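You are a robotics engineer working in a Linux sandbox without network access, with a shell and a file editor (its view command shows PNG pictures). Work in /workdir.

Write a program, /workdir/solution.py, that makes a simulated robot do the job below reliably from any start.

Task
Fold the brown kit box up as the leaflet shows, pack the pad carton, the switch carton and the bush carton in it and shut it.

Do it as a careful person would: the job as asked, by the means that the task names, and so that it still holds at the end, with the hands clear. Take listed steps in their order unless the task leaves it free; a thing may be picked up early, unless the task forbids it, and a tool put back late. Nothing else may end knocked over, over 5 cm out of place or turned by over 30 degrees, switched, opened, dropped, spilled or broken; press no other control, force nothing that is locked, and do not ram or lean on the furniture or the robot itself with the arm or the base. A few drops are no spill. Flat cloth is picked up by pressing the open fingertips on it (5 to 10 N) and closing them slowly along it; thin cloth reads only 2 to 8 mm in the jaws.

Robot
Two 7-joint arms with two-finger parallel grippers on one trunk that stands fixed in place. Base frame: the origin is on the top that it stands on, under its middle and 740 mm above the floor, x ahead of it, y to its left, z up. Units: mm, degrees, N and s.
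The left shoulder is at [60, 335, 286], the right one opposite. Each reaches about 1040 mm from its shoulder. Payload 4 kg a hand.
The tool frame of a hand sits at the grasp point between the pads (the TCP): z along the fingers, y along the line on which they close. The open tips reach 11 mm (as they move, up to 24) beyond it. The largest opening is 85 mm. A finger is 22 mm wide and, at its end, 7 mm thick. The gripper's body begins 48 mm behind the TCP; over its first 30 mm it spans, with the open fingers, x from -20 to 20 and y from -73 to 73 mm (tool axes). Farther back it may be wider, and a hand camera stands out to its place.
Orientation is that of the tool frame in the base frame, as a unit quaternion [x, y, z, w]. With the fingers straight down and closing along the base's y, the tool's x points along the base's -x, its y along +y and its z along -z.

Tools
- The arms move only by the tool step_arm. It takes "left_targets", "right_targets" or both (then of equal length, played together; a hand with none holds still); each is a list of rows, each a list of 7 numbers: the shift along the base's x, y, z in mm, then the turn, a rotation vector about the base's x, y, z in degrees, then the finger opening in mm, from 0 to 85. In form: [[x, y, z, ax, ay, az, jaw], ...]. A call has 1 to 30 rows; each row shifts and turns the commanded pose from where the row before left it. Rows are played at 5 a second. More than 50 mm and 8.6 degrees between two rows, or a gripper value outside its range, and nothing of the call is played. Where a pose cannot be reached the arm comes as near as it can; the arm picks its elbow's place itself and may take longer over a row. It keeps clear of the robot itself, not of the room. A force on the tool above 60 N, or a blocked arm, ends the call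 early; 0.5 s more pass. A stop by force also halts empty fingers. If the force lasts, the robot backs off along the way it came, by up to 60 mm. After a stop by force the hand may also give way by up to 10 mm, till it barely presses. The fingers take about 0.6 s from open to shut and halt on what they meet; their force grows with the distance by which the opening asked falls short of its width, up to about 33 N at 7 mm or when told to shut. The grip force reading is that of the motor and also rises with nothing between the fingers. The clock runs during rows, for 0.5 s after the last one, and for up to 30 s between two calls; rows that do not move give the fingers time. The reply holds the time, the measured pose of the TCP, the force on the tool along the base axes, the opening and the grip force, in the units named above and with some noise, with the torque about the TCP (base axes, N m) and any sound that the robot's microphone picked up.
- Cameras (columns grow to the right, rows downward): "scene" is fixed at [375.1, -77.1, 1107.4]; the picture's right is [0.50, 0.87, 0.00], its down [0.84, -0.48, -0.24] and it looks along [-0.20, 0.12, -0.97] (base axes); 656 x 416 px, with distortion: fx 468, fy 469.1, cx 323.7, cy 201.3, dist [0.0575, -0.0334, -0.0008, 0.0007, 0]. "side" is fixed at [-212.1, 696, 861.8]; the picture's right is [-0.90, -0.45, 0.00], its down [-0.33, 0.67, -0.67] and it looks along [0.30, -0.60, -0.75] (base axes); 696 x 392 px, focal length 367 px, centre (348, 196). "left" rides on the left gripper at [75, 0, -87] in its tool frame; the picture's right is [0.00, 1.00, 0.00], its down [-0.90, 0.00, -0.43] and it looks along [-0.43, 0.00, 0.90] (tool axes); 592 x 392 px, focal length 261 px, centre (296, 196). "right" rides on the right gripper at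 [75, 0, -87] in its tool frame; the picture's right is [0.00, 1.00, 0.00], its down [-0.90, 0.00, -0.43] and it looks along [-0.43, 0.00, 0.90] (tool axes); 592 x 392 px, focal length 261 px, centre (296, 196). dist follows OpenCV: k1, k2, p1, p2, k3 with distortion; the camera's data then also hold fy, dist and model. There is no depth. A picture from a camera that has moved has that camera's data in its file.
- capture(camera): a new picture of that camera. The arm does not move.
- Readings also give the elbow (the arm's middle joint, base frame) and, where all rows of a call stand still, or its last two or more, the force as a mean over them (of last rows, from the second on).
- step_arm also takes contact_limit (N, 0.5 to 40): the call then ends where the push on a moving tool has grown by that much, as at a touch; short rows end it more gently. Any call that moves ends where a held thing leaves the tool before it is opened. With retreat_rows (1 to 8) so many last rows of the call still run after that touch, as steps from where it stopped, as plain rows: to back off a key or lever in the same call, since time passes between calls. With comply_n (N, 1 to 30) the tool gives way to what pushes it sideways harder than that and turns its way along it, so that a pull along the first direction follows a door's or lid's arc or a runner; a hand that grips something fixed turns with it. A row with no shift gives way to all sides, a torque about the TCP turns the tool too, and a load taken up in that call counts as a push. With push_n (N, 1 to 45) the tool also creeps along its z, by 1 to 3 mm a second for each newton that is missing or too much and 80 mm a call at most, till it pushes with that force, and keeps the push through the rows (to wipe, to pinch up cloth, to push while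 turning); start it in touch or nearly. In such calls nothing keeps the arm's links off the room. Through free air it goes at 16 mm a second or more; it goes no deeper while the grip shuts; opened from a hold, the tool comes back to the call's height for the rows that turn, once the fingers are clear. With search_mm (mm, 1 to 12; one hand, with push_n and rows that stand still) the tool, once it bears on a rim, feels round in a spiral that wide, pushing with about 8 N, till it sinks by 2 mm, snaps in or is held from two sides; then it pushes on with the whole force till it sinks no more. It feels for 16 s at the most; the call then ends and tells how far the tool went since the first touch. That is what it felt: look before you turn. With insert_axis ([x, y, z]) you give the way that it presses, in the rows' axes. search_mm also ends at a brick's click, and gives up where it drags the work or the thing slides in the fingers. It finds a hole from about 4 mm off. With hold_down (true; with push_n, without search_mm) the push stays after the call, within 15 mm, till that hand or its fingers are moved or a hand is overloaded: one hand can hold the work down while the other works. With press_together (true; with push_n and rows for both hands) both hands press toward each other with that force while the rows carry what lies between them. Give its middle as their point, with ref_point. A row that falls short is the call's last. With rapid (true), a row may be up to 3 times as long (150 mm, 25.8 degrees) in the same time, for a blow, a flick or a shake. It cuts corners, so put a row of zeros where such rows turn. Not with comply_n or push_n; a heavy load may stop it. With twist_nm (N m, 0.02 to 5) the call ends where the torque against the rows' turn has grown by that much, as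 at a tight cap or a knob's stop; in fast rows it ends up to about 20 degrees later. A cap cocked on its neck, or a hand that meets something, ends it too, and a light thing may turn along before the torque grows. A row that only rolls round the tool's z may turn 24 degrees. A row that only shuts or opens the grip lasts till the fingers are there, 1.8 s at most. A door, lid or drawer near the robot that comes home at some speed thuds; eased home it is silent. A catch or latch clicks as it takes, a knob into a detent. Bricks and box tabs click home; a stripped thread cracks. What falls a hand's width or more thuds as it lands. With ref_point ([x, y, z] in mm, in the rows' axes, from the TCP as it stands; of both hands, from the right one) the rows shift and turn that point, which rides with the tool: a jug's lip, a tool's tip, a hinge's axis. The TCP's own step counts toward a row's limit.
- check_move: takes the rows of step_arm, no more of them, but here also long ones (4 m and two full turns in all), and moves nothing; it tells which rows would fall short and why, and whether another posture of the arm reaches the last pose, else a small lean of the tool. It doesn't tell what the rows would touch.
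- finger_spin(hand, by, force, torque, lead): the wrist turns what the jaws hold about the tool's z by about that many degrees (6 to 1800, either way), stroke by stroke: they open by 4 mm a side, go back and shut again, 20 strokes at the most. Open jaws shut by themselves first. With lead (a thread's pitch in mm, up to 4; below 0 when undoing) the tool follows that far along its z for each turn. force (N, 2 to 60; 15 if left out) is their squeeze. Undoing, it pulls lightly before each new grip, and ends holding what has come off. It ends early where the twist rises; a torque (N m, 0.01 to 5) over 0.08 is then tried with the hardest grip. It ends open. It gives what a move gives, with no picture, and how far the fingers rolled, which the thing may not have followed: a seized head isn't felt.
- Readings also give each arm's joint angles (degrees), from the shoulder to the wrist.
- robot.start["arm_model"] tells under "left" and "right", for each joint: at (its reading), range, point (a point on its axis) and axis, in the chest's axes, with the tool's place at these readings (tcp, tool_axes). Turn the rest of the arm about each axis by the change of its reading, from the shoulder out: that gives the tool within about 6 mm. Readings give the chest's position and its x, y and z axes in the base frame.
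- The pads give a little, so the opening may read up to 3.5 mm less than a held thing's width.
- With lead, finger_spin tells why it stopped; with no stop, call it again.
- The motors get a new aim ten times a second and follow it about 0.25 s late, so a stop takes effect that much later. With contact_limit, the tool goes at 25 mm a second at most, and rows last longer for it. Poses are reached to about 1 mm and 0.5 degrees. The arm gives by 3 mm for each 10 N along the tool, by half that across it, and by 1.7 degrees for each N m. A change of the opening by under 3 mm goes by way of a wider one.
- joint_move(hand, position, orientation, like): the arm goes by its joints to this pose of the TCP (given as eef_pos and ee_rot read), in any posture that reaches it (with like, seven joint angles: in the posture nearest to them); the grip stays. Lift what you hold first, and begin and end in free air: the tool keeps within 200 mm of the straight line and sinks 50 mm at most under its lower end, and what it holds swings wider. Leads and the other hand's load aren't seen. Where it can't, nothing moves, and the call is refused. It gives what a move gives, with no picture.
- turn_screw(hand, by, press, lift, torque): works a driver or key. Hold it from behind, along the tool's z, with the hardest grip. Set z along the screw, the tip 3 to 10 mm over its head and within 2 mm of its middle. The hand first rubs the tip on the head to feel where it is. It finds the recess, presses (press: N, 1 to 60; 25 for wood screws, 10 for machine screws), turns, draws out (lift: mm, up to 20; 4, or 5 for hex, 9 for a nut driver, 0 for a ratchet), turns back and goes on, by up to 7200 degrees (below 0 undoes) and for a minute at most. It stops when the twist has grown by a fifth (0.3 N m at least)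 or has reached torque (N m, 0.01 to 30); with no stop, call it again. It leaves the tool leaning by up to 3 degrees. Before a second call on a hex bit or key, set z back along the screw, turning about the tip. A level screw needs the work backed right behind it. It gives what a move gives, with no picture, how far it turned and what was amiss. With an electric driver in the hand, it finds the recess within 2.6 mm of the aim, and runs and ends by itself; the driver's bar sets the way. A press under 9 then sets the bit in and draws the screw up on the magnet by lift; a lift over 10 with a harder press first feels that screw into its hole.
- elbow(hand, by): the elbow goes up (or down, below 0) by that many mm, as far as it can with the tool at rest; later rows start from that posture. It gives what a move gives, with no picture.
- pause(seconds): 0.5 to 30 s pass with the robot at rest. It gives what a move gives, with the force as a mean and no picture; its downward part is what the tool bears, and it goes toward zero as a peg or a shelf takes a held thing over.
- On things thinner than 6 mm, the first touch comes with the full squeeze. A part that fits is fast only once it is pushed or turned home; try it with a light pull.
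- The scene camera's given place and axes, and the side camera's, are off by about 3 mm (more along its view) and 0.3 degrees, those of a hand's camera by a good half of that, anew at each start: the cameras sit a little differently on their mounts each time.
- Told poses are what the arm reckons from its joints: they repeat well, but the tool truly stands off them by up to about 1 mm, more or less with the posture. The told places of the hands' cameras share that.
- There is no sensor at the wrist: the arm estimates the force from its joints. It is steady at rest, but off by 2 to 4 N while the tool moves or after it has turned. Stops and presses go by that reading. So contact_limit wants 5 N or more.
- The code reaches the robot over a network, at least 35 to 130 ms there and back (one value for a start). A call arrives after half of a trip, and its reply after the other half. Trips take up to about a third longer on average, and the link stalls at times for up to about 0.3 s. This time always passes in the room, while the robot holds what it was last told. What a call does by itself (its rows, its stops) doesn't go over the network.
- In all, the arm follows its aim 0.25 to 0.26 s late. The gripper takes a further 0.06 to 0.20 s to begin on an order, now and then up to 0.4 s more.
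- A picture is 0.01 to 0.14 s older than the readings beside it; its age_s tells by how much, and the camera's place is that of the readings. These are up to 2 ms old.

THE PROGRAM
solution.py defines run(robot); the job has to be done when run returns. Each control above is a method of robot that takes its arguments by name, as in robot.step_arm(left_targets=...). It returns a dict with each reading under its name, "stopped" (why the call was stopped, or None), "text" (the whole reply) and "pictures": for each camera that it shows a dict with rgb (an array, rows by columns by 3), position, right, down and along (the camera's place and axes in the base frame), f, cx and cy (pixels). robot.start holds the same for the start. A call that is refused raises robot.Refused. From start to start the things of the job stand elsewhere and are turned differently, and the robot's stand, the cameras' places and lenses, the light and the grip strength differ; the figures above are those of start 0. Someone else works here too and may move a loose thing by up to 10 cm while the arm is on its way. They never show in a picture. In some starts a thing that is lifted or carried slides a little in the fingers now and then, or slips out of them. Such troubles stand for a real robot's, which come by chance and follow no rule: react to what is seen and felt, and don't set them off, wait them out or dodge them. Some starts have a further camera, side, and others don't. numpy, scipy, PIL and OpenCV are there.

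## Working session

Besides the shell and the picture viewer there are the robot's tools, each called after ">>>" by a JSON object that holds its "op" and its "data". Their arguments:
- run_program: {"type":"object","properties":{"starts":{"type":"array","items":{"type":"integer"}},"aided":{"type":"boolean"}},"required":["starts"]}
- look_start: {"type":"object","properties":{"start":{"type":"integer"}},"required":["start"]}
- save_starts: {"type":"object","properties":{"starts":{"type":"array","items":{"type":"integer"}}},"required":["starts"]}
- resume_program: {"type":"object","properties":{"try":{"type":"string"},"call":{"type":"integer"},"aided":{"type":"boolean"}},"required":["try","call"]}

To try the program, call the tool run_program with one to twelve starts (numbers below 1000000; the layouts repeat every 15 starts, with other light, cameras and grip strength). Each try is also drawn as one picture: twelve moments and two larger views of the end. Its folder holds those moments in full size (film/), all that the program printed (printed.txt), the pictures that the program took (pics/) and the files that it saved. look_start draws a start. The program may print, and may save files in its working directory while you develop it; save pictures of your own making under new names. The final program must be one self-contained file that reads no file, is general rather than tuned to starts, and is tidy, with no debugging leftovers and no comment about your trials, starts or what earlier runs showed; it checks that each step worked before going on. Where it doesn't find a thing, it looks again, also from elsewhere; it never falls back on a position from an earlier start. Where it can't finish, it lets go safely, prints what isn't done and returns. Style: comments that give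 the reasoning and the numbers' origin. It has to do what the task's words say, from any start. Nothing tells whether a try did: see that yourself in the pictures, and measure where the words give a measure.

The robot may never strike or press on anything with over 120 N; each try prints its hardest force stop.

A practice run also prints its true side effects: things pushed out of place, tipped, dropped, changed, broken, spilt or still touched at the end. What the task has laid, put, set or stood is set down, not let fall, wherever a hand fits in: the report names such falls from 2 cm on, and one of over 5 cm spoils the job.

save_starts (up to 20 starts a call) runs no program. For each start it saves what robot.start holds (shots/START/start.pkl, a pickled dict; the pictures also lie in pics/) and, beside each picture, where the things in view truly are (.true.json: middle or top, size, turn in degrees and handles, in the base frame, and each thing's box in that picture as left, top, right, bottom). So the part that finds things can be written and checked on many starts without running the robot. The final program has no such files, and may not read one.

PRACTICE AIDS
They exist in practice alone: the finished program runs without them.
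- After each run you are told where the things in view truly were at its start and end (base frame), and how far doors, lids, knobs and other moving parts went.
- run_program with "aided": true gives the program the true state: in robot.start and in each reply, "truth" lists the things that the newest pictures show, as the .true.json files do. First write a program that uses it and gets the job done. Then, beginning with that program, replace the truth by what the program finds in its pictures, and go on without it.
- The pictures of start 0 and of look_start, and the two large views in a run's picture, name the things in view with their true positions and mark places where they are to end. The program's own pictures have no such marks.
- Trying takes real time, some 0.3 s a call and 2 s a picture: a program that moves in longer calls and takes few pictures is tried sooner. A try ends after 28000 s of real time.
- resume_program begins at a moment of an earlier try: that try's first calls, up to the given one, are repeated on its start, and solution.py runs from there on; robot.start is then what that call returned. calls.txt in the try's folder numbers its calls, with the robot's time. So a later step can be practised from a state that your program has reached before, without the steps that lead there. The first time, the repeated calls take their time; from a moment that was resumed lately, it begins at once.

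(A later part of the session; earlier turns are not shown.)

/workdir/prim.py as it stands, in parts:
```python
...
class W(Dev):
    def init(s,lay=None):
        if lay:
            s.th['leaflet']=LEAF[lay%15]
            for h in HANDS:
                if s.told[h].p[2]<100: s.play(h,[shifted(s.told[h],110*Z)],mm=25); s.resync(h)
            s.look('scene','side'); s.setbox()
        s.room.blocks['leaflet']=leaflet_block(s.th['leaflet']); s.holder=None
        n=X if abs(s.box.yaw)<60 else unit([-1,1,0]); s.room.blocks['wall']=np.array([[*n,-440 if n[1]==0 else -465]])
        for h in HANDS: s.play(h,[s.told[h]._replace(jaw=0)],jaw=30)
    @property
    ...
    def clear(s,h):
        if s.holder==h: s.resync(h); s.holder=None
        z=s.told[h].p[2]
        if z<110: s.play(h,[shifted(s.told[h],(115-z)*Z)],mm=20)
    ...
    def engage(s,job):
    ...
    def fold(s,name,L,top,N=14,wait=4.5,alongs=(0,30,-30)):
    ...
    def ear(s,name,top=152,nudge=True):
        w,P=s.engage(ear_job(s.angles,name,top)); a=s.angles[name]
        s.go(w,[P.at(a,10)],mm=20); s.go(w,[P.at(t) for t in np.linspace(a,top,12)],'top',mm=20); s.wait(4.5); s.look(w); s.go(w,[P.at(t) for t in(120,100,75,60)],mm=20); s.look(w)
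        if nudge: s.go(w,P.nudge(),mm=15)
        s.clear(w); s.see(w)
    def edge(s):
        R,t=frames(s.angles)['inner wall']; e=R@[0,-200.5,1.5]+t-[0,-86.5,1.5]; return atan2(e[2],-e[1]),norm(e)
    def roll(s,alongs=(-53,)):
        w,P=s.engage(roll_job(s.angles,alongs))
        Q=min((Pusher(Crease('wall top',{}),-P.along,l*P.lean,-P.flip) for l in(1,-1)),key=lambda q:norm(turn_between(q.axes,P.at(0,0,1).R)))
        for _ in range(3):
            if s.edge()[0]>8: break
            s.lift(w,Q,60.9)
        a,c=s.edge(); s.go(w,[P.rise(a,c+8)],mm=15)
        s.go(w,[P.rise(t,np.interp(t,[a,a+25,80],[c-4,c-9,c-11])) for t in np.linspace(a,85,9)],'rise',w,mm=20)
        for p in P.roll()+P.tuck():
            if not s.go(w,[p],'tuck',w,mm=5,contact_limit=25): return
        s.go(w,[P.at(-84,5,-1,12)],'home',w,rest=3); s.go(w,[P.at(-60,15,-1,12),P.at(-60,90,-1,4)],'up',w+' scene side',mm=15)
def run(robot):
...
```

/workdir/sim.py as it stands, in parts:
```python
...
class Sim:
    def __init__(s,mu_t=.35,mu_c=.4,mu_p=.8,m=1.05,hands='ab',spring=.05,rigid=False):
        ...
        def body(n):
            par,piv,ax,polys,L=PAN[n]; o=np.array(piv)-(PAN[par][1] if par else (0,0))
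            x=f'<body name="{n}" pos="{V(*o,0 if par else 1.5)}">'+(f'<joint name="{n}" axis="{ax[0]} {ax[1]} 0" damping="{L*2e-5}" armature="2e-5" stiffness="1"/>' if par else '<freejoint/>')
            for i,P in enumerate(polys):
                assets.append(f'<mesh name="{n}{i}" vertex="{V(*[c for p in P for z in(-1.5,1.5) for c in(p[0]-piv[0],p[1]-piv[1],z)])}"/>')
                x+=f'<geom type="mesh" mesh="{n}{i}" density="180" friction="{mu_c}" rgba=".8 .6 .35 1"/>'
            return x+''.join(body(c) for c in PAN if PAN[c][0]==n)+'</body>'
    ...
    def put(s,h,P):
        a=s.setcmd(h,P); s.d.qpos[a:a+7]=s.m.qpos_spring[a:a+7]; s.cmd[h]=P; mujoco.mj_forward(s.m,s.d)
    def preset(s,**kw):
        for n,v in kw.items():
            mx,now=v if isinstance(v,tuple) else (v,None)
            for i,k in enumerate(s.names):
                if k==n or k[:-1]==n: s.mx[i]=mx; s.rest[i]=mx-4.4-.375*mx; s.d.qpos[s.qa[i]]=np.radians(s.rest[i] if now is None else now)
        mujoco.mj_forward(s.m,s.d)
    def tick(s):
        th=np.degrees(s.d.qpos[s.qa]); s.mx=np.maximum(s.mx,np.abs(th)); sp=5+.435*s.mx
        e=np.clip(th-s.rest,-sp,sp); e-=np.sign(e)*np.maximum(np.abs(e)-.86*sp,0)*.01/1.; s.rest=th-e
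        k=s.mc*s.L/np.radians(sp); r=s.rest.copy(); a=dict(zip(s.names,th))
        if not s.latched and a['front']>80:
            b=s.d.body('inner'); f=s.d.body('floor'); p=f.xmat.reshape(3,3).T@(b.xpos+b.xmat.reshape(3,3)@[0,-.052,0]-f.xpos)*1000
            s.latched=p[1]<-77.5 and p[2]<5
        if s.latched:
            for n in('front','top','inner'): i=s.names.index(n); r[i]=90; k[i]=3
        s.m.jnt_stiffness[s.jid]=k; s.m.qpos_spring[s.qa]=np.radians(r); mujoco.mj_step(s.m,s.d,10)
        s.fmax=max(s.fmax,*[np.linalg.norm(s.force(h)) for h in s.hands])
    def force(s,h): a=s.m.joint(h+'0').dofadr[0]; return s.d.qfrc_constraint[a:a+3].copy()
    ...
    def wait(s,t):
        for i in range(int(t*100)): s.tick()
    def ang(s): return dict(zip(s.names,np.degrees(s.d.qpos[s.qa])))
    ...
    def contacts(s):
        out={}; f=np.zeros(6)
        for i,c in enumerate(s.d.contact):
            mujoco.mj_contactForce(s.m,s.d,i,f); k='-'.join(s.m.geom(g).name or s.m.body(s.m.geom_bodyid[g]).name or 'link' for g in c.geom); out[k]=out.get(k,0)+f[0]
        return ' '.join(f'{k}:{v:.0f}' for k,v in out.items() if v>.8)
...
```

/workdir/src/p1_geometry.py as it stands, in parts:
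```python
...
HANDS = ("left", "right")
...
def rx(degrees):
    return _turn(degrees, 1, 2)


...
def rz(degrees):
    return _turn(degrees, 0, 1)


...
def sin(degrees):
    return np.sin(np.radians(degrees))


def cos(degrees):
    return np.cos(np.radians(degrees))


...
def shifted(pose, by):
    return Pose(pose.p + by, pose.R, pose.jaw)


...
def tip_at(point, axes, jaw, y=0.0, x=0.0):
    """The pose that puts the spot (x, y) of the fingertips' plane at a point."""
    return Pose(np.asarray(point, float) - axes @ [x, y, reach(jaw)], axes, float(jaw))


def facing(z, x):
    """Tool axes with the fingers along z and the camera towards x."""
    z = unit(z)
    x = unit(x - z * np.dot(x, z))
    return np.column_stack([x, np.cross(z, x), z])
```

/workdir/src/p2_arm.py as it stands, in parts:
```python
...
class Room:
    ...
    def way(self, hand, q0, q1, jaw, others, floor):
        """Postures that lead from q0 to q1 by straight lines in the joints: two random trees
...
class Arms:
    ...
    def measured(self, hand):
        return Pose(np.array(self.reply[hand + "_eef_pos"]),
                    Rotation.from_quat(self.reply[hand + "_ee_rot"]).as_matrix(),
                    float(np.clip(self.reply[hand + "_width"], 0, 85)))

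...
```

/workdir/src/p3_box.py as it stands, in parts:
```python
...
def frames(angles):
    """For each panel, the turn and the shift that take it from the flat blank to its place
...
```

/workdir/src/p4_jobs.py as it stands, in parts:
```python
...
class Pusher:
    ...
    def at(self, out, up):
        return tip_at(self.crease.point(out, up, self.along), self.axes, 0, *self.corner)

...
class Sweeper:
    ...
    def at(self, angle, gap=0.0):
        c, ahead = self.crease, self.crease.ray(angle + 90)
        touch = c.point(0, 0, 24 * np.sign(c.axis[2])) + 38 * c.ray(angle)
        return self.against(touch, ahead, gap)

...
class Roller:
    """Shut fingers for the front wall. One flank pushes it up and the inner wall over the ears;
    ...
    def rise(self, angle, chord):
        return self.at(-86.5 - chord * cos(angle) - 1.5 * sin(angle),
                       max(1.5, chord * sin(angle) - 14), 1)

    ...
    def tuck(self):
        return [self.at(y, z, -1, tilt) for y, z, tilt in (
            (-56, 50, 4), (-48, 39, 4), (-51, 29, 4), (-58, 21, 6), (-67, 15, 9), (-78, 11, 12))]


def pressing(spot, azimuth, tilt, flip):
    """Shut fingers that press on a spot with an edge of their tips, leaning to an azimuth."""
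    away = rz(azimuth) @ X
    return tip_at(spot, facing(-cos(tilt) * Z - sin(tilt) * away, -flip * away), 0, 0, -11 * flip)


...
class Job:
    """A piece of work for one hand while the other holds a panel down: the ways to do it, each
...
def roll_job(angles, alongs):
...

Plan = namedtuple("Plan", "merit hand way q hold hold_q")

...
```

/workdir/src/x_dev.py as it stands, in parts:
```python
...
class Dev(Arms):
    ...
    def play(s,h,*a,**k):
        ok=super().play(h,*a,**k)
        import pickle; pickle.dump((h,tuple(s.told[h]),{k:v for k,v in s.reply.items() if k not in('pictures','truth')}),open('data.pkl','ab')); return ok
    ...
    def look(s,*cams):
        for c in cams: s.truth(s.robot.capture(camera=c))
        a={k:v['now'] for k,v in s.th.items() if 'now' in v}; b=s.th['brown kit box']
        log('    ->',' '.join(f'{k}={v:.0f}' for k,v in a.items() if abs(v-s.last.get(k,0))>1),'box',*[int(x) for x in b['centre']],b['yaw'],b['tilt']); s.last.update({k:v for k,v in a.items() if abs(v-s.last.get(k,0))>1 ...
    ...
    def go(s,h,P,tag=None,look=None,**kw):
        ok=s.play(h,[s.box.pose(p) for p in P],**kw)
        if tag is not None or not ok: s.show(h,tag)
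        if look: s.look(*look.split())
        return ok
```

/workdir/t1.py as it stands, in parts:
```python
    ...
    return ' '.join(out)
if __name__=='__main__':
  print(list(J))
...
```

```bash
cd /workdir && awk 'NR>132' runs/023_start19/calls.txt | cut -c1-30 | tr '\n' ';'
python3 - <<'E'
s=open('prim.py').read()
s=s.replace("def init(s,lay=None):","def init(s,lay=None,keep=False):").replace("if s.told[h].p[2]<100: s.play","if s.told[h].p[2]<100 and not keep: s.play").replace("for h in HANDS: s.play(h,[s.told[h]._replace(jaw=0)],jaw=30)","for h in HANDS*(not keep): s.play(h,[s.told[h]._replace(jaw=0)],jaw=30)")
open('prim.py','w').write(s)
E
cat > e.py <<'E'
def exp(d):
    d.init(19,keep=True); w='left'; P=roll_job(d.angles,(-53,)).ways[5]
    for y,z,t in((-56,14,6),(-60,8,8),(-68,11,10),(-76,15,12),(-84,19,12),(-84,12,12),(-84,4,12)):
        d.go(w,[P.at(y,z,-1,t)],'tuck',w,mm=5)
    d.go(w,[P.at(-60,15,-1,12),P.at(-60,90,-1,4)],'up',w+' scene side',mm=15)
E
./build src/x_dev.py prim.py e.py
```

```text
133 236.5 s step_arm;134 236.6 s capture;135 237.9 s step_arm;136 238.0 s capture;137 239.2 s step_arm;138 239.3 s capture;139 240.6 s step_arm;140 240.7 s capture;141 241.9 s step_arm;142 242.0 s capture;143 243.2 s step_arm;144 243.4 s capture;145 244.8 s step_arm;146 244.9 s capture;147 247.1 s step_arm;148 247.2 s capture;149 247.4 s capture;150 247.5 s capture;
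```

>>> {"op": "resume_program", "data": {"try": "023_start19", "call": 139, "aided": true}}

```text
start 19: the program ran to its end; ended at 253 s after 21 calls; force stops 0; side effects: kit box is still touched; picture: runs/024_start19/film.png
truly, at the start (base frame, mm): brown kit box middle [264.0, 379.0, 2.0], turned 112.0 degrees; pad carton middle [474.0, 504.0, 10.0], turned 115.0 degrees; brown kit box inside top [263.0, 378.0, 3.0], turned 112.0 degrees; switch carton middle [526.0, 617.0, 13.0], turned 127.0 degrees; bush carton middle [427.0, 650.0, 10.0], turned -18.0 degrees; leaflet middle [483.0, 125.0, 133.0], turned -148.0 degrees; brown kit box inner wall middle [424.0, 445.0, 2.0], turned to -0.0 degrees (shut 90.0, open 0.0); brown kit box wall top middle [397.0, 434.0, 2.0], turned to -0.0 degrees (shut 90.0, open 0.0); brown kit box front wall middle [369.0, 422.0, 2.0], turned to -0.0 degrees (shut 90.0, open 0.0); brown kit box right front ear middle [322.0, 536.0, 2.0], turned to -0.0 degrees (shut 90.0, open 0.0); brown kit box left front ear middle [415.0, 308.0, 2.0], turned to -0.0 degrees (shut 90.0, open 0.0); brown kit box left side middle [311.0, 265.0, 2.0], turned to 0.0 degrees (shut 90.0, open 0.0); brown kit box right side middle [218.0, 493.0, 2.0], turned to 0.0 degrees (shut 90.0, open 0.0); brown kit box left back ear middle [207.0, 223.0, 2.0], turned to 0.0 degrees (shut 90.0, open 0.0); brown kit box left lid wing middle [100.0, 189.0, 2.0], turned to 0.0 degrees (shut 90.0, open 0.0); brown kit box back wall middle [160.0, 336.0, 2.0], turned to -0.0 degrees (shut 90.0, open 0.0)
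truly, at the end (base frame, mm): brown kit box middle [267.0, 370.0, 1.0], turned 112.0 degrees; pad carton middle [474.0, 504.0, 10.0], turned 115.0 degrees; brown kit box inside top [266.0, 370.0, 3.0], turned 112.0 degrees; switch carton middle [526.0, 617.0, 13.0], turned 127.0 degrees; bush carton middle [427.0, 650.0, 10.0], turned -18.0 degrees; brown kit box back wall middle [163.0, 327.0, 2.0], turned to 0.2 degrees (shut 90.0, open 0.0); brown kit box right side middle [231.0, 460.0, 28.0], turned to 89.7 degrees (shut 90.0, open 0.0); brown kit box right back ear middle [125.0, 433.0, 28.0], turned to -31.3 degrees (shut 90.0, open 0.0); brown kit box inner wall middle [357.0, 407.0, 65.0], turned to 35.1 degrees (shut 90.0, open 0.0); brown kit box left front ear middle [372.0, 340.0, 28.0], turned to 86.7 degrees (shut 90.0, open 0.0); brown kit box left side middle [304.0, 281.0, 28.0], turned to 89.2 degrees (shut 90.0, open 0.0); brown kit box wall top middle [377.0, 415.0, 47.0], turned to 56.1 degrees (shut 90.0, open 0.0); brown kit box front wall middle [363.0, 409.0, 22.0], turned to 51.7 degrees (shut 90.0, open 0.0); brown kit box right front ear middle [320.0, 465.0, 28.0], turned to 87.1 degrees (shut 90.0, open 0.0); brown kit box left back ear middle [209.0, 226.0, 28.0], turned to -29.5 degrees (shut 90.0, open 0.0); brown kit box lid middle [63.0, 287.0, 2.0], turned to -0.2 degrees (shut 90.0, open 0.0)
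truly, parts that move: brown kit box inner wall turns from 90 (shut) to 0 (open) degrees: -0 at the start, -0 to 64.5 on the way, 35.1 at the end; brown kit box wall top turns from 90 (shut) to 0 (open) degrees: -0 at the start, -0 to 97.7 on the way, 56.1 at the end; brown kit box front wall turns from 90 (shut) to 0 (open) degrees: -0 at the start, -0.1 to 90.5 on the way, 51.7 at the end; brown kit box right front ear turns from 90 (shut) to 0 (open) degrees: -0 at the start, -62.2 to 146.4 on the way, 87.1 at the end; brown kit box left front ear turns from 90 (shut) to 0 (open) degrees: -0 at the start, -60.7 to 146.9 on the way, 86.7 at the end; brown kit box left side turns from 90 (shut) to 0 (open) degrees: 0 at the start, 0 to 155.6 on the way, 89.2 at the end; brown kit box right side turns from 90 (shut) to 0 (open) degrees: 0 at the start, 0 to 156 on the way, 89.7 at the end; brown kit box left back ear turns from 90 (shut) to 0 (open) degrees: 0 at the start, -60.6 to 0 on the way, -29.5 at the end
```

```bash
cd /workdir && ./l2
```

```text
 -> fearL=90 inner=44 sideL=90 top=98 front=90 sideR=90 bearR=-31 fearR=90 bearL=-30 
tuck t243 l err [0.2,0.2,-0.7] F [0,2,3] -> inner=52 
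tuck t244 l err [0.3,1.2,3.6] F [2,5,15] -> inner=56 
tuck t245 l err [1.7,4.3,0.9] F [2,9,9] -> inner=62 
tuck t246 l err [2.2,4.2,-1.2] F [2,9,3] -> inner=64 top=96 front=89 
tuck t248 l err [2.2,4.9,-2.7] F [3,12,0]
tuck t249 l err [1.8,4.9,3.4] F [3,16,19]
tuck t250 l err [2.0,5.2,10.1] F [3,18,37]up t252 l err [-0.3,-1.6,-1.1] F [0,1,0] -> fearL=87 inner=35 top=56 front=52 fearR=87 
```

```bash
cd /workdir && ./lg | grep -o 'box.*' | tr '\n' ';'; ./sh left '[1,4]' 2 1.3
```

```text
box 258 367 1 109.0 0;box 258 367 1 109.0 0;box 258 367 1 109.0 0;box 258 367 1 109.0 0;box 263 369 1 111.0 0;box 267 370 2 112.0 0;box 267 370 1 112.0 0;box 267 370 1 112.0 0;box 267 370 1 112.0 0;
```

View /workdir/tmp/a.jpg

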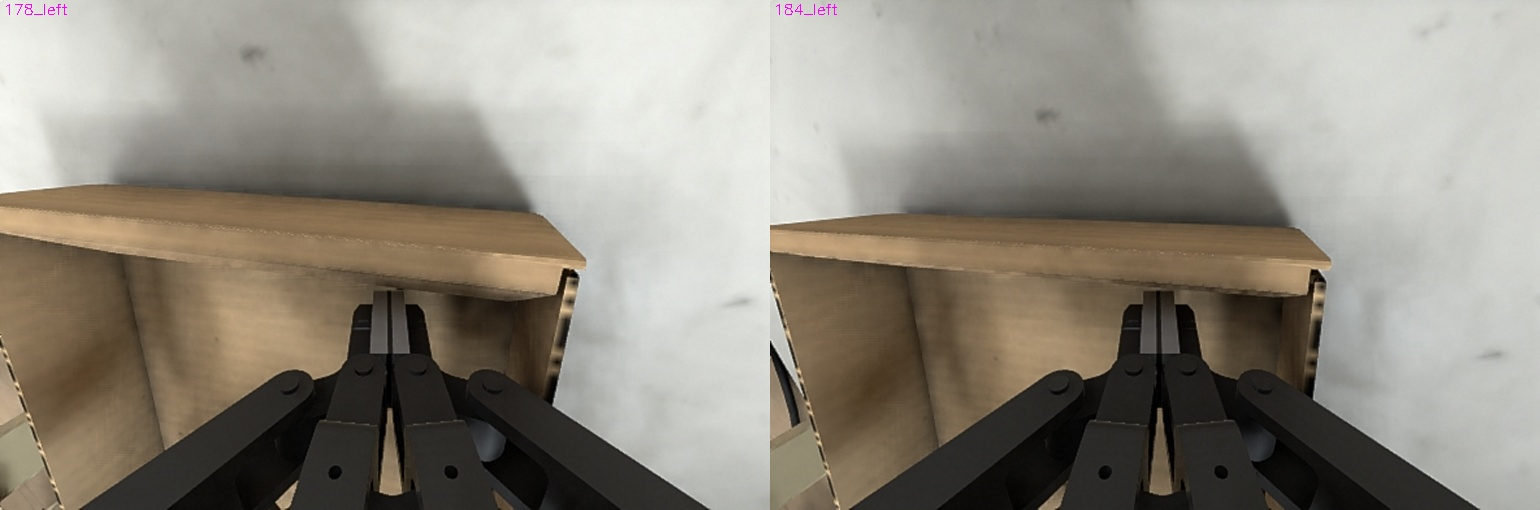

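```bash
cd /workdir && cat > e.py <<'E'
def exp(d):
    d.init(19,keep=True); w='left'; P=roll_job(d.angles,(-10,)).ways[5]
    for y,z,t in((-56,20,6),(-62,13,8),(-76,14,12),(-84,16,12),(-92,18,12),(-100,20,12),(-108,22,12),(-116,24,12),(-124,24,12)):
        d.go(w,[P.at(y,z,-1,t)],'tuck',w,mm=5)
        if 'click' in d.reply['text']: break
    d.play(w,[shifted(d.measured(w),rz(d.box.yaw)@Y*25)]); d.clear(w); d.look(w,'side')
E
./build src/x_dev.py prim.py e.py
```

```text
(no output)
```

>>> {"op": "resume_program", "data": {"try": "023_start19", "call": 139, "aided": true}}

```text
start 19: the program ran to its end; ended at 258 s after 25 calls; force stops 1, the hardest at 60 N; side effects: kit box is still touched; kit box back is still touched; picture: runs/025_start19/film.png
truly, at the start (base frame, mm): brown kit box middle [264.0, 379.0, 2.0], turned 112.0 degrees; pad carton middle [474.0, 504.0, 10.0], turned 115.0 degrees; brown kit box inside top [263.0, 378.0, 3.0], turned 112.0 degrees; switch carton middle [526.0, 617.0, 13.0], turned 127.0 degrees; bush carton middle [427.0, 650.0, 10.0], turned -18.0 degrees; leaflet middle [483.0, 125.0, 133.0], turned -148.0 degrees; brown kit box inner wall middle [424.0, 445.0, 2.0], turned to -0.0 degrees (shut 90.0, open 0.0); brown kit box wall top middle [397.0, 434.0, 2.0], turned to -0.0 degrees (shut 90.0, open 0.0); brown kit box front wall middle [369.0, 422.0, 2.0], turned to -0.0 degrees (shut 90.0, open 0.0); brown kit box right front ear middle [322.0, 536.0, 2.0], turned to -0.0 degrees (shut 90.0, open 0.0); brown kit box left front ear middle [415.0, 308.0, 2.0], turned to -0.0 degrees (shut 90.0, open 0.0); brown kit box left side middle [311.0, 265.0, 2.0], turned to 0.0 degrees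 (shut 90.0, open 0.0); brown kit box right side middle [218.0, 493.0, 2.0], turned to 0.0 degrees (shut 90.0, open 0.0); brown kit box left back ear middle [207.0, 223.0, 2.0], turned to 0.0 degrees (shut 90.0, open 0.0); brown kit box left lid wing middle [100.0, 189.0, 2.0], turned to 0.0 degrees (shut 90.0, open 0.0); brown kit box back wall middle [160.0, 336.0, 2.0], turned to -0.0 degrees (shut 90.0, open 0.0)
truly, at the end (base frame, mm): brown kit box middle [317.0, 388.0, 2.0], turned 117.0 degrees; pad carton middle [474.0, 504.0, 10.0], turned 115.0 degrees; brown kit box inside top [316.0, 387.0, 3.0], turned 117.0 degrees; switch carton middle [526.0, 617.0, 13.0], turned 127.0 degrees; bush carton middle [427.0, 650.0, 10.0], turned -18.0 degrees; brown kit box back wall middle [217.0, 336.0, 2.0], turned to 0.0 degrees (shut 90.0, open 0.0); brown kit box right back ear middle [170.0, 438.0, 28.0], turned to -31.3 degrees (shut 90.0, open 0.0); brown kit box inner wall middle [403.0, 433.0, 65.0], turned to 35.9 degrees (shut 90.0, open 0.0); brown kit box right side middle [273.0, 474.0, 28.0], turned to 89.6 degrees (shut 90.0, open 0.0); brown kit box left side middle [362.0, 302.0, 28.0], turned to 89.2 degrees (shut 90.0, open 0.0); brown kit box wall top middle [422.0, 443.0, 46.0], turned to 56.4 degrees (shut 90.0, open 0.0); brown kit box front wall middle [409.0, 436.0, 22.0], turned to 51.6 degrees (shut 90.0, open 0.0); brown kit box right front ear middle [361.0, 487.0, 28.0], turned to 87.0 degrees (shut 90.0, open 0.0); brown kit box lid middle [121.0, 287.0, 2.0], turned to -0.0 degrees (shut 90.0, open 0.0); brown kit box right lid wing middle [66.0, 385.0, 2.0], turned to 0.0 degrees (shut 90.0, open 0.0); brown kit box left back ear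 middle [272.0, 239.0, 28.0], turned to -29.5 degrees (shut 90.0, open 0.0)
truly, parts that move: brown kit box inner wall turns from 90 (shut) to 0 (open) degrees: -0 at the start, -0 to 66.4 on the way, 35.9 at the end; brown kit box wall top turns from 90 (shut) to 0 (open) degrees: -0 at the start, -0 to 97.7 on the way, 56.4 at the end; brown kit box front wall turns from 90 (shut) to 0 (open) degrees: -0 at the start, -0 to 90.2 on the way, 51.6 at the end; brown kit box right front ear turns from 90 (shut) to 0 (open) degrees: -0 at the start, -0 to 87 on the way, 87 at the end; brown kit box left front ear turns from 90 (shut) to 0 (open) degrees: -0 at the start, -0 to 89.8 on the way, 89.6 at the end; brown kit box left side turns from 90 (shut) to 0 (open) degrees: 0 at the start, 0 to 90 on the way, 89.2 at the end; brown kit box right side turns from 90 (shut) to 0 (open) degrees: 0 at the start, 0 to 90 on the way, 89.6 at the end; brown kit box left back ear turns from 90 (shut) to 0 (open) degrees: 0 at the start, -29.5 to 0 on the way, -29.5 at the end
```

```bash
cd /workdir && ./l2; ./lg | grep -o 'box.*' | tr '\n' ';'
```

```text
 -> fearL=90 inner=44 sideL=90 top=98 front=90 sideR=90 bearR=-31 bearL=-30 
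tuck t244 l err [-0.7,0.8,-1.1] F [-3,3,0] -> inner=48 
tuck t246 l err [-0.3,-0.3,-0.8] F [0,2,3] -> inner=59 
tuck t247 l err [1.1,4.8,0.0] F [3,13,8] -> inner=64 top=96 front=89 
tuck t248 l err [1.2,6.4,-1.1] F [2,17,7]
tuck t250 l err [1.9,8.6,-2.3] F [1,21,5] -> inner=66 
tuck t251 l err [2.3,9.7,-3.0] F [3,23,2] -> top=94 
tuck t252 l err [0.0,0.0,0.0] F [-1,3,0] stopped in row 2 (left hand): the force on the tool passed its limit at 60 N (the readings are from after the stop); the commanded pose is now the measured one -> inner=55 top=92 
tuck t254 l err [-0.6,0.0,0.2] F [0,4,1] -> inner=57 top=88 
tuck t255 l err [-0.8,0.1,-0.1] F [0,2,2] -> inner=58 -> inner=36 top=56 front=52 fearR=87 box 258 367 1 109.0 0;box 258 367 1 109.0 0;box 258 367 1 109.0 0;box 263 369 1 110.0 0;box 269 370 1 112.0 0;box 274 371 1 113.0 0;box 279 373 1 115.0 0;box 291 379 2 116.0 0;box 312 386 2 117.0 0;box 317 388 2 117.0 0;box 317 388 2 117.0 0;
```

```bash
cd /workdir
python3 - <<'E'
s=open('prim.py').read()
s=s.replace("s.go(w,[P.at(-84,5,-1,12)],'home',w,rest=3);","s.go(w,[P.at(-88,22,-1,12)],'home',w); s.go(w,[P.at(-90,14,-1,12)],'home',w); s.go(w,[P.at(-90,4,-1,12)],'home',w);")
s=s.replace("        for p in P.roll()+P.tuck():","        P.along=0\n        for p in P.roll()+P.tuck():")
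s=s.replace("a,c=s.edge(); s.go(w,[P.rise(a,c+8)],mm=15)","a,c=s.edge(); P.along*=.4; c-=3; s.go(w,[P.rise(a,c+10)],mm=15)")
open('prim.py','w').write(s)
s=open('src/p4_jobs.py').read()
s=s.replace('(-67, 15, 9), (-78, 11, 12)','(-67, 19, 9), (-78, 20, 12)')
open('src/p4_jobs.py','w').write(s)
E
cat > e.py <<'E'
def exp(d):
    d.init()
    d.fold('left side',53.2,164); d.fold('right side',53.2,164)
    d.ear('left front ear',nudge=False); d.ear('right front ear',nudge=False)
    d.roll()
E
./build src/x_dev.py prim.py e.py
```

```text
(no output)
```

>>> {"op": "run_program", "data": {"starts": [19], "aided": true}}

```text
start 19: the program ran to its end; ended at 224 s after 129 calls; force stops 0; side effects: kit box is still touched; kit box inner is still touched; picture: runs/026_start19/film.png
truly, at the start (base frame, mm): brown kit box middle [264.0, 379.0, 2.0], turned 112.0 degrees; pad carton middle [474.0, 504.0, 10.0], turned 115.0 degrees; brown kit box inside top [263.0, 378.0, 3.0], turned 112.0 degrees; switch carton middle [526.0, 617.0, 13.0], turned 127.0 degrees; bush carton middle [427.0, 650.0, 10.0], turned -18.0 degrees; leaflet middle [483.0, 125.0, 133.0], turned -148.0 degrees; brown kit box inner wall middle [424.0, 445.0, 2.0], turned to -0.0 degrees (shut 90.0, open 0.0); brown kit box wall top middle [397.0, 434.0, 2.0], turned to -0.0 degrees (shut 90.0, open 0.0); brown kit box front wall middle [369.0, 422.0, 2.0], turned to -0.0 degrees (shut 90.0, open 0.0); brown kit box right front ear middle [322.0, 536.0, 2.0], turned to -0.0 degrees (shut 90.0, open 0.0); brown kit box left front ear middle [415.0, 308.0, 2.0], turned to -0.0 degrees (shut 90.0, open 0.0); brown kit box left side middle [311.0, 265.0, 2.0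], turned to 0.0 degrees (shut 90.0, open 0.0); brown kit box right side middle [218.0, 493.0, 2.0], turned to 0.0 degrees (shut 90.0, open 0.0); brown kit box left back ear middle [207.0, 223.0, 2.0], turned to 0.0 degrees (shut 90.0, open 0.0); brown kit box left lid wing middle [100.0, 189.0, 2.0], turned to 0.0 degrees (shut 90.0, open 0.0); brown kit box back wall middle [160.0, 336.0, 2.0], turned to -0.0 degrees (shut 90.0, open 0.0)
truly, at the end (base frame, mm): brown kit box middle [259.0, 370.0, 2.0], turned 109.0 degrees; pad carton middle [474.0, 504.0, 10.0], turned 115.0 degrees; brown kit box inside top [258.0, 370.0, 3.0], turned 109.0 degrees; switch carton middle [526.0, 617.0, 13.0], turned 127.0 degrees; bush carton middle [427.0, 650.0, 10.0], turned -18.0 degrees; brown kit box inner wall middle [312.0, 388.0, 56.0], turned to 47.0 degrees (shut 90.0, open 0.0); brown kit box wall top middle [339.0, 398.0, 57.0], turned to 50.0 degrees (shut 90.0, open 0.0); brown kit box front wall middle [341.0, 399.0, 28.0], turned to 90.0 degrees (shut 90.0, open 0.0); brown kit box back wall middle [152.0, 333.0, 2.0], turned to 0.0 degrees (shut 90.0, open 0.0); brown kit box right side middle [227.0, 464.0, 28.0], turned to 83.7 degrees (shut 90.0, open 0.0); brown kit box left front ear middle [359.0, 330.0, 31.0], turned to 94.5 degrees (shut 90.0, open 0.0); brown kit box right back ear middle [120.0, 443.0, 26.0], turned to -31.8 degrees (shut 90.0, open 0.0); brown kit box right front ear middle [313.0, 463.0, 31.0], turned to 94.1 degrees (shut 90.0, open 0.0); brown kit box left side middle [292.0, 276.0, 28.0], turned to 83.3 degrees (shut 90.0, open 0.0); brown kit box left back ear middle [194.0, 227.0, 26.0], turned to -27.6 degrees (shut 90.0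, open 0.0); brown kit box lid middle [51.0, 297.0, 2.0], turned to -0.0 degrees (shut 90.0, open 0.0)
truly, parts that move: brown kit box inner wall turns from 90 (shut) to 0 (open) degrees: -0 at the start, -0 to 47 on the way, 47 at the end; brown kit box wall top turns from 90 (shut) to 0 (open) degrees: -0 at the start, -0 to 53.4 on the way, 50 at the end; brown kit box front wall turns from 90 (shut) to 0 (open) degrees: -0 at the start, -0.1 to 92.3 on the way, 90 at the end; brown kit box right front ear turns from 90 (shut) to 0 (open) degrees: -0 at the start, -62.7 to 146.3 on the way, 94.1 at the end; brown kit box left front ear turns from 90 (shut) to 0 (open) degrees: -0 at the start, -58.1 to 144.6 on the way, 94.5 at the end; brown kit box left side turns from 90 (shut) to 0 (open) degrees: 0 at the start, 0 to 154.8 on the way, 83.3 at the end; brown kit box right side turns from 90 (shut) to 0 (open) degrees: 0 at the start, 0 to 156.1 on the way, 83.7 at the end; brown kit box left back ear turns from 90 (shut) to 0 (open) degrees: 0 at the start, -58.1 to 0 on the way, -27.6 at the end
```

```bash
cd /workdir && ./l2 | tail -n +4; echo; ./lg | grep -o 'box.*' | tail -16| uniq | tr '\n' ';'
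```

```text
plan 0.98 left 4 52 hold t128 r err [6.5,-4.4,25.7] F [-3,3,33]top t142 l err [0.7,0.3,0.7] F [1,-1,-3] -> fearL=144 sideL=84 -> fearL=84 sideL=82 
plan 1.0 left 4 52 top t166 l err [-0.3,-0.4,0.7] F [-1,-2,-1] -> fearR=146 sideR=85 -> fearR=84 sideR=83 
plan 0.41 left 9 197 hold t196 r err [6.6,-4.3,26.1] F [-3,1,28]pre t205 l err [-1.1,-6.5,2.7] F [-3,-13,-2]arc t207 l err [-1.8,-4.8,4.0] F [-4,-11,3] -> inner=31 top=22 -> inner=11 top=6 
rise t213 l err [-0.6,-1.7,1.2] F [-1,-4,0] -> inner=27 top=22 front=64 
tuck t215 l err [-0.7,-0.2,0.3] F [0,0,2] -> inner=18 top=14 front=85 fearR=89 fearL=89 
tuck t217 l err [-0.6,-0.6,0.8] F [1,-3,2] -> inner=20 top=17 front=91 fearR=92 fearL=92 
tuck t218 l err [-0.6,-1.5,1.8] F [1,-3,4] -> inner=28 top=27 fearR=102 fearL=100 
tuck t219 l err [-0.9,-0.9,0.8] F [-1,-3,5] -> top=44 front=92 fearR=108 fearL=106 
tuck t220 l err [-0.9,-2.1,2.5] F [1,-5,7] -> inner=30 top=53 
tuck t222 l err [-1.1,-3.5,6.3] F [-1,-8,15] -> inner=45 top=47 
tuck t223 l err [0.0,0.0,0.0] F [-2,1,3] stopped in row 3 (left hand): the force on the tool changed by as much as was asked; the commanded pose now lies on the row's line,as far along as the tool got -> inner=47 top=50 front=90 fearR=94 fearL=94 
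box 265 376 1 111.0 0;box 264 370 1 110.0 0;box 260 370 1 109.0 0;box 259 370 2 109.0 0;
```

```bash
cd /workdir && sed -i 's/damping="{L\*2e-5}"/damping="{L*2e-5}" frictionloss="{L*5.5e-5}" solreffriction=".004 1" solimpfriction=".99 .999 .001"/' sim.py && sed -i 's/s.latched=p\[1\]<-77.5 and p\[2\]<5/s.latched=p[1]<-77.5 and p[2]<1/' sim.py && cat > t0.py <<'E'
from sim import Sim
import glob,sys
for f in sorted(glob.glob('src/p[1-4]*.py')): exec(open(f).read())
R=Roller(0,0,-1)
def test(path,mu,**pre):
    s=Sim(mu_t=.5,mu_p=.75,mu_c=mu)
    s.preset(side=149,fear=142,**pre)
    hp=pressing((0,70,3),90,55,1); s.put('b',shifted(hp,20*Z)); s.wait(.3); s.go(b=[shifted(hp,-12*Z)])
    P=[R.at(*p) for p in path]; s.put('a',shifted(P[0],[0,0,30])); s.wait(.5); V=(0,8,(0,-80,60),2); out=[]
    for p,q in zip(P,path):
        s.go(a=[p],v=40,wait=0.05); a=s.ang(); out.append('%.0f/%.0f/%.0f F%.0f,%.0f'%(a['front'],a['top'],a['inner'],*s.force('a')[1:]))
    s.go(a=[shifted(P[-1],15*Y),shifted(P[-1],15*Y+80*Z)]); a=s.ang(); print(mu,' | '.join(out),'END %.0f/%.0f/%.0f'%(a['front'],a['top'],a['inner']))
if __name__=='__main__':
  for mu in(.5,.9):
    test([(-86,86,-1),(-62,74,-1),(-48,50,-1),(-51,29,-1),(-58,21,-1,6),(-70,16,-1,9),(-80,18,-1,12),(-92,20,-1,12)],mu,front=90,top=96,inner=62)
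    test([(-86,86,-1),(-70,72,-1),(-58,56,-1),(-55,42,-1),(-57,30,-1),(-65,22,-1,9),(-78,18,-1,12),(-88,18,-1,12)],mu,front=90,top=96,inner=62)
    test([(-86,86,-1),(-75,70,-1),(-64,54,-1),(-62,42,-1),(-62,30,-1),(-68,22,-1,9),(-78,18,-1,12),(-88,18,-1,12)],mu,front=90,top=96,inner=62)
E
python3 t0.py
```

```text
0.5 52/56/34 F0,0 | 52/57/35 F0,0 | 52/57/35 F0,0 | 52/57/35 F0,0 | 52/57/35 F0,0 | 52/57/35 F0,0 | 52/57/35 F0,0 | 46/55/34 F0,0 END 51/55/34
0.5 52/56/34 F0,0 | 55/63/39 F-0,1 | 62/70/45 F-3,6 | 66/59/57 F1,41 | 68/55/62 F6,58 | 68/54/63 F24,74 | 68/53/65 F56,95 | 67/48/70 F66,89 END 53/58/39
0.5 52/56/34 F0,0 | 52/65/40 F0,1 | 57/68/49 F-4,13 | 61/58/60 F-3,37 | 62/53/66 F0,63 | 63/42/77 F14,81 | 62/38/81 F34,93 | 62/38/82 F55,94 END 53/58/46
0.9 52/56/34 F0,0 | 52/57/35 F0,0 | 52/57/35 F0,0 | 52/57/35 F0,0 | 52/57/35 F0,0 | 52/57/35 F0,0 | 52/57/35 F0,0 | 45/55/34 F1,0 END 50/55/34
0.9 52/56/34 F0,0 | 55/63/39 F-0,1 | 64/66/46 F2,9 | 72/61/53 F13,27 | 75/55/61 F20,49 | 76/48/69 F38,67 | 77/40/77 F60,77 | 76/40/77 F66,74 END 52/57/43
0.9 52/56/34 F0,0 | 52/65/40 F0,1 | 61/67/47 F4,14 | 68/62/53 F14,30 | 70/53/64 F15,55 | 71/48/70 F28,74 | 71/44/75 F50,84 | 70/42/77 F63,84 END 53/58/43
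```

```bash
cd /workdir && cat > t0.py <<'E'
from sim import Sim
import glob,sys
for f in sorted(glob.glob('src/p[1-4]*.py')): exec(open(f).read())
R=Roller(0,0,-1)
def spot(f,t,i,r):
    M,s=frames({'front wall':f,'wall top':t,'inner wall':i})['inner wall']; p=M@[0,-146.4-r,0]+s; e=M@[0,-197.5,0]+s; a=f+t+i
    if a<90: return (e[1],max(1.5,e[2]-(51-r)),1)
    if a<184: return (p[1],p[2],1)
    return (p[1],p[2],-1,np.interp(a,[225,270],[4,12]))
def test(path,mu,off=(0,0,0),**pre):
    s=Sim(mu_t=.5,mu_p=.75,mu_c=mu)
    s.preset(side=149,fear=142,**pre)
    hp=pressing((0,70,3),90,55,1); s.put('b',shifted(hp,20*Z)); s.wait(.3); s.go(b=[shifted(hp,-12*Z)])
    P=[shifted(R.at(*p),off) for p in path]; s.put('a',shifted(P[0],[0,-15,10])); s.wait(.5); V=(0,8,(0,-80,60),2); out=[]
    for p,q in zip(P,path):
        s.go(a=[p],v=40,wait=0.05); a=s.ang(); out.append('%.0f/%.0f/%.0f F%.0f,%.0f'%(a['front'],a['top'],a['inner'],*s.force('a')[1:]))
    s.go(a=[shifted(P[-1],20*Y),shifted(P[-1],20*Y+80*Z)]); a=s.ang(); print(mu,' | '.join(out),'END %.0f/%.0f/%.0f'%(a['front'],a['top'],a['inner']))
if __name__=='__main__':
  for mu,I in((.5,100),(.9,100),(.7,115)):
    test([spot(*x) for x in[(0,5,12,38),(0,20,34,38),(0,20,60,38),(0,20,80,36),(0,20,I,32),(5,20,85,36),(25,25,80,38),(50,25,80,40),(75,25,80,44),(90,25,80,28),(90,35,85,34),(90,50,90,38),(90,62,98,38),(90,70,110,38),(90,70,120,38)]],mu,top=15,inner=26)
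E
python3 t0.py
```

```text
0.5 -0/5/12 F0,0 | 2/17/29 F-8,2 | 1/21/55 F-5,3 | 0/22/72 F-6,4 | -0/22/91 F-4,7 | 6/21/82 F-4,0 | 27/21/80 F-4,1 | 54/20/80 F-3,3 | 83/20/78 F-2,3 | 90/21/79 F-1,6 | 90/26/89 F0,6 | 86/47/88 F1,6 | 88/50/104 F4,5 | 90/52/122 F7,3 | 90/57/123 F8,-3 END 52/29/69
0.9 -0/5/12 F0,0 | 2/17/29 F-8,2 | 1/21/55 F-5,3 | 0/22/72 F-6,4 | -0/22/91 F-4,7 | 6/21/82 F-4,0 | 27/21/80 F-4,1 | 54/20/80 F-3,2 | 83/20/78 F-2,3 | 90/21/79 F-1,8 | 90/27/89 F-1,7 | 87/47/89 F1,6 | 89/48/106 F4,6 | 90/51/121 F9,2 | 90/56/124 F24,6 END 52/29/69
0.7 -0/5/12 F0,0 | 2/17/29 F-8,2 | 1/21/55 F-5,3 | 0/22/72 F-6,4 | -0/22/106 F-3,6 | 6/18/86 F-3,-1 | 17/19/89 F-4,-0 | 5/8/57 F0,0 | 5/8/57 F0,0 | 5/8/57 F0,0 | 5/8/57 F0,0 | 5/8/57 F0,0 | 5/8/57 F0,0 | 5/9/57 F0,0 | 5/9/57 F0,0 END 5/9/56
```

```bash
cd /workdir && python3 - <<'E'
s=open('src/p4_jobs.py').read()
s=s.replace('def pressing(','''class Pincher:
    """Open fingers astride the front wall: the outer pad holds it up while the inner one draws
    the inner wall's edge down and squeezes its tabs over the floor to their slots."""

    def __init__(self, lean, flip):
        self.axes = facing(-cos(lean) * Z - sin(lean) * X, flip * X)

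    def at(self, outer, z, jaw, tilt=0.0):
        """The outer pad's tip at y = outer."""
        return tip_at((0, outer, z), rx(tilt) @ self.axes, jaw, -np.sign(self.axes[1, 1]) * jaw / 2,
                      -11 * np.sign(round(self.axes[2, 0], 3)))

    def path(self):
        return [self.at(-128, 34, 85), self.at(-110, 40, 85), self.at(-89, 45, 75)] + [
            self.at(-89, max(44 + 57 * cos(a), 9), 56 * sin(a)) for a in (90, 100, 110, 120, 130, 145)]


def pressing(''')
s=s.replace('Plan = namedtuple','''def pinch_job(angles):
    ways = [Pincher(lean, flip) for lean in (0, 15, -15, 25, -25) for flip in (1, -1)]
    return Job("floor", ways, lambda way: [shifted(way.path()[0], 70 * Z)] + way.path()[::2],
               [angles, {**angles, "front wall": 90}])


Plan = namedtuple''')
open('src/p4_jobs.py','w').write(s)
E
cat > t0.py <<'E'
from sim import Sim
import glob,sys
for f in sorted(glob.glob('src/p[1-4]*.py')): exec(open(f).read())
def test(P,mu,off=(0,0,0),**pre):
    s=Sim(mu_t=.5,mu_p=.75,mu_c=mu)
    s.preset(side=149,fear=142,**pre)
    hp=pressing((0,78,3),90,60,1); s.put('b',shifted(hp,20*Z)); s.wait(.3); s.go(b=[shifted(hp,-12*Z)])
    P=[shifted(p,off) for p in P]; s.put('a',shifted(P[0],[0,0,60])); s.wait(.5); out=[]
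    for p in P:
        s.go(a=[p],v=40,wait=0.15); a=s.ang(); c=s.contacts(); out.append('%.0f/%.0f/%.0f F%.0f,%.0f N%d'%(a['front'],a['top'],a['inner'],*s.force('a')[1:],sum(map(int,re.findall(r'a.pad-inner:(\d+)',c)))))
    a=s.ang(); print(mu,' | '.join(out))
if __name__=='__main__':
  R=Pincher(0,1)
  for mu in(.6,1.):
    test(R.path()+[R.at(-89,9,20),R.at(-89,9,0),R.at(-89,9,0,5),R.at(-89,9,0,10),R.at(-89,9,0,0),R.at(-100,9,35),R.at(-100,70,35)],mu,front=90,top=96,inner=62)
E
python3 t0.py
```

```text
0.6 52/56/34 F0,0 N0 | 64/56/34 F-2,1 N0 | 87/56/34 F-3,-0 N0 | 87/55/37 F-3,-1 N11 | 85/56/43 F-8,12 N12 | 83/56/56 F-12,7 N28 | 86/55/76 F-13,-1 N31 | 86/39/98 F-12,1 N36 | 90/70/84 F-4,-0 N6 | 90/81/91 F-3,0 N3 | 89/84/96 F-6,-0 N34 | 89/85/96 F17,-1 N45 | 89/79/101 F15,-1 N48 | 90/82/99 F9,-0 N44 | 89/79/83 F1,2 N2 | 52/56/59 F0,0 N0
1.0 52/56/34 F0,0 N0 | 64/56/34 F-2,1 N0 | 87/56/34 F-3,1 N0 | 87/55/37 F-3,1 N10 | 85/56/43 F-8,12 N12 | 84/56/56 F-12,7 N28 | 86/54/76 F-13,-1 N32 | 86/39/97 F-12,3 N36 | 90/65/90 F-7,-1 N0 | 89/74/97 F-3,-1 N3 | 89/79/102 F19,-4 N49 | 90/76/105 F-7,-1 N36 | 90/72/109 F15,-2 N50 | 90/77/104 F8,-0 N42 | 89/78/83 F1,2 N2 | 52/56/60 F0,0 N0
```

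```bash
cd /workdir && sed -i 's/self.at(-89, max(44 + 57 \* cos(a), 9), 56 \* sin(a))/self.at(-89, max(45 + 53 * cos(a), 9), 51 * sin(a) + 5)/' src/p4_jobs.py && python3 t0.py && cat > e.py <<'E'
def exp(d):
    d.init(19); w,P=d.engage(pinch_job(d.angles))
    for p in P.path()+[P.at(-89,9,24),P.at(-89,9,16),P.at(-89,9,0),P.at(-89,9,0)]:
        d.go(w,[p],'tuck',w,mm=8,jaw=6)
    d.go(w,[P.at(-104,9,42),P.at(-104,80,42)],'up',w+' side')
E
./build src/x_dev.py prim.py e.py
```

```text
0.6 52/56/34 F0,0 N0 | 64/56/34 F-2,1 N0 | 87/56/34 F-3,-0 N0 | 87/54/37 F-3,-1 N11 | 85/56/42 F-7,11 N11 | 83/57/53 F-12,9 N24 | 83/55/68 F-14,-1 N34 | 86/44/92 F-13,-1 N32 | 90/70/83 F-5,-0 N5 | 90/81/90 F-3,-0 N3 | 89/85/96 F12,-1 N45 | 89/85/96 F21,-4 N48 | 89/79/102 F15,-1 N48 | 90/82/99 F7,0 N42 | 89/80/82 F1,2 N2 | 52/57/59 F0,0 N0
1.0 52/56/34 F0,0 N0 | 64/56/34 F-2,1 N0 | 87/56/34 F-3,1 N0 | 87/54/37 F-3,-1 N11 | 85/56/42 F-6,11 N12 | 83/56/53 F-12,9 N24 | 84/52/71 F-14,9 N34 | 86/43/93 F-13,-1 N34 | 89/65/87 F-5,-0 N8 | 89/77/94 F-3,-0 N3 | 89/81/99 F15,-1 N47 | 89/79/101 F13,-2 N46 | 90/75/105 F24,-5 N53 | 90/79/102 F7,-0 N42 | 89/79/83 F1,2 N2 | 52/56/59 F0,0 N0
```

>>> {"op": "resume_program", "data": {"try": "023_start19", "call": 147, "aided": true}}

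```text
start 19: the program ran to its end; ended at 300 s after 47 calls; force stops 0; side effects: kit box is still touched; kit box front is still touched; kit box roll is still touched; kit box inner is still touched; picture: runs/027_start19/film.png
truly, at the start (base frame, mm): brown kit box middle [264.0, 379.0, 2.0], turned 112.0 degrees; pad carton middle [474.0, 504.0, 10.0], turned 115.0 degrees; brown kit box inside top [263.0, 378.0, 3.0], turned 112.0 degrees; switch carton middle [526.0, 617.0, 13.0], turned 127.0 degrees; bush carton middle [427.0, 650.0, 10.0], turned -18.0 degrees; leaflet middle [483.0, 125.0, 133.0], turned -148.0 degrees; brown kit box inner wall middle [424.0, 445.0, 2.0], turned to -0.0 degrees (shut 90.0, open 0.0); brown kit box wall top middle [397.0, 434.0, 2.0], turned to -0.0 degrees (shut 90.0, open 0.0); brown kit box front wall middle [369.0, 422.0, 2.0], turned to -0.0 degrees (shut 90.0, open 0.0); brown kit box right front ear middle [322.0, 536.0, 2.0], turned to -0.0 degrees (shut 90.0, open 0.0); brown kit box left front ear middle [415.0, 308.0, 2.0], turned to -0.0 degrees (shut 90.0, open 0.0); brown kit box left side middle [311.0, 265.0, 2.0], turned to 0.0 degrees (shut 90.0, open 0.0); brown kit box right side middle [218.0, 493.0, 2.0], turned to 0.0 degrees (shut 90.0, open 0.0); brown kit box left back ear middle [207.0, 223.0, 2.0], turned to 0.0 degrees (shut 90.0, open 0.0); brown kit box left lid wing middle [100.0, 189.0, 2.0], turned to 0.0 degrees (shut 90.0, open 0.0); brown kit box back wall middle [160.0, 336.0, 2.0], turned to -0.0 degrees (shut 90.0, open 0.0)
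truly, at the end (base frame, mm): brown kit box middle [265.0, 368.0, 35.0], turned 111.0 degrees; pad carton middle [474.0, 504.0, 10.0], turned 115.0 degrees; brown kit box inside top [263.0, 367.0, 36.0], turned 111.0 degrees; switch carton middle [526.0, 617.0, 13.0], turned 127.0 degrees; bush carton middle [427.0, 650.0, 10.0], turned -18.0 degrees; brown kit box inner wall middle [333.0, 393.0, 114.0], turned to 102.0 degrees (shut 90.0, open 0.0); brown kit box front wall middle [350.0, 400.0, 86.0], turned to 56.6 degrees (shut 90.0, open 0.0); brown kit box wall top middle [357.0, 402.0, 114.0], turned to 13.2 degrees (shut 90.0, open 0.0); brown kit box right front ear middle [310.0, 455.0, 84.0], turned to 89.0 degrees (shut 90.0, open 0.0); brown kit box back wall middle [163.0, 330.0, 6.0], turned to 9.2 degrees (shut 90.0, open 0.0); brown kit box left front ear middle [356.0, 331.0, 83.0], turned to 89.0 degrees (shut 90.0, open 0.0); brown kit box left side middle [291.0, 276.0, 60.0], turned to 92.0 degrees (shut 90.0, open 0.0); brown kit box right side middle [224.0, 455.0, 61.0], turned to 92.0 degrees (shut 90.0, open 0.0); brown kit box right back ear middle [121.0, 431.0, 29.0], turned to -27.9 degrees (shut 90.0, open 0.0); brown kit box lid middle [62.0, 292.0, 2.0], turned to 7.6 degrees (shut 90.0, open 0.0); brown kit box left lid wing middle [98.0, 185.0, 2.0], turned to 0.1 degrees (shut 90.0, open 0.0)
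truly, parts that move: brown kit box inner wall turns from 90 (shut) to 0 (open) degrees: -0 at the start, -0 to 117 on the way, 102 at the end; brown kit box wall top turns from 90 (shut) to 0 (open) degrees: -0 at the start, -0 to 97.7 on the way, 13.2 at the end; brown kit box front wall turns from 90 (shut) to 0 (open) degrees: -0 at the start, -0 to 90.2 on the way, 56.6 at the end; brown kit box right front ear turns from 90 (shut) to 0 (open) degrees: -0 at the start, -0 to 89.5 on the way, 89 at the end; brown kit box left front ear turns from 90 (shut) to 0 (open) degrees: -0 at the start, -0 to 89.8 on the way, 89 at the end; brown kit box left side turns from 90 (shut) to 0 (open) degrees: 0 at the start, 0 to 92 on the way, 92 at the end; brown kit box right side turns from 90 (shut) to 0 (open) degrees: 0 at the start, 0 to 92 on the way, 92 at the end; brown kit box left back ear turns from 90 (shut) to 0 (open) degrees: 0 at the start, -33.9 to 0 on the way, -33.9 at the end
```

```bash
cd /workdir && ./l2
```

```text
 -> sideR=90 bearR=-31 inner=33 fearL=86 sideL=89 top=56 front=51 bearL=-30 fearR=87 
plan 0.19 left 4 122 hold t270 r err [5.9,-3.6,25.6] F [-6,5,33]
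tuck t281 l err [0.5,-0.3,-0.6] F [-1,0,0] w 84.8 /85
tuck t282 l err [-0.1,-0.4,0.5] F [-1,-3,1] w 85.2 /85 -> front=64 
tuck t284 l err [0.3,-0.2,-0.6] F [0,-3,-1] w 75.5 /75 -> front=88 fearR=90 
tuck t286 l err [0.9,0.6,-1.7] F [2,-1,-1] w 57.5 /56 -> inner=35 
tuck t287 l err [0.6,-0.7,2.0] F [2,-2,5] w 57.5 /55 -> inner=38 top=58 front=87 
tuck t288 l err [0.4,-1.2,2.4] F [4,-2,9] w 56.8 /53 -> inner=48 front=85 
tuck t289 l err [0.7,-0.8,3.1] F [5,-4,8] w 55.2 /49 -> inner=59 top=56 
tuck t291 l err [0.5,-2.3,1.6] F [4,-6,5] w 50.0 /44 -> inner=82 top=48 front=83 
tuck t292 l err [0.6,1.7,0.1] F [2,2,0] w 44.8 /34 -> inner=106 top=28 front=85 
tuck t293 l err [0.8,5.5,-1.2] F [-1,7,0] w 43.2 /24 -> inner=113 top=22 
tuck t294 l err [0.8,7.0,-2.0] F [-1,11,1] w 42.5 /16 -> inner=115 
tuck t295 l err [1.0,9.8,-2.5] F [-4,16,0] w 41.2 /0 -> inner=117 top=20 
tuck t296 l err [1.0,9.5,-2.6] F [-4,15,0] w 41.2 /0up t300 l err [1.9,5.9,-3.9] F [1,5,-23] w 51.2 /42 -> back=9 sideR=92 bearR=-28 inner=102 sideL=92 top=13 front=57 bearL=-34 lid=8 
```

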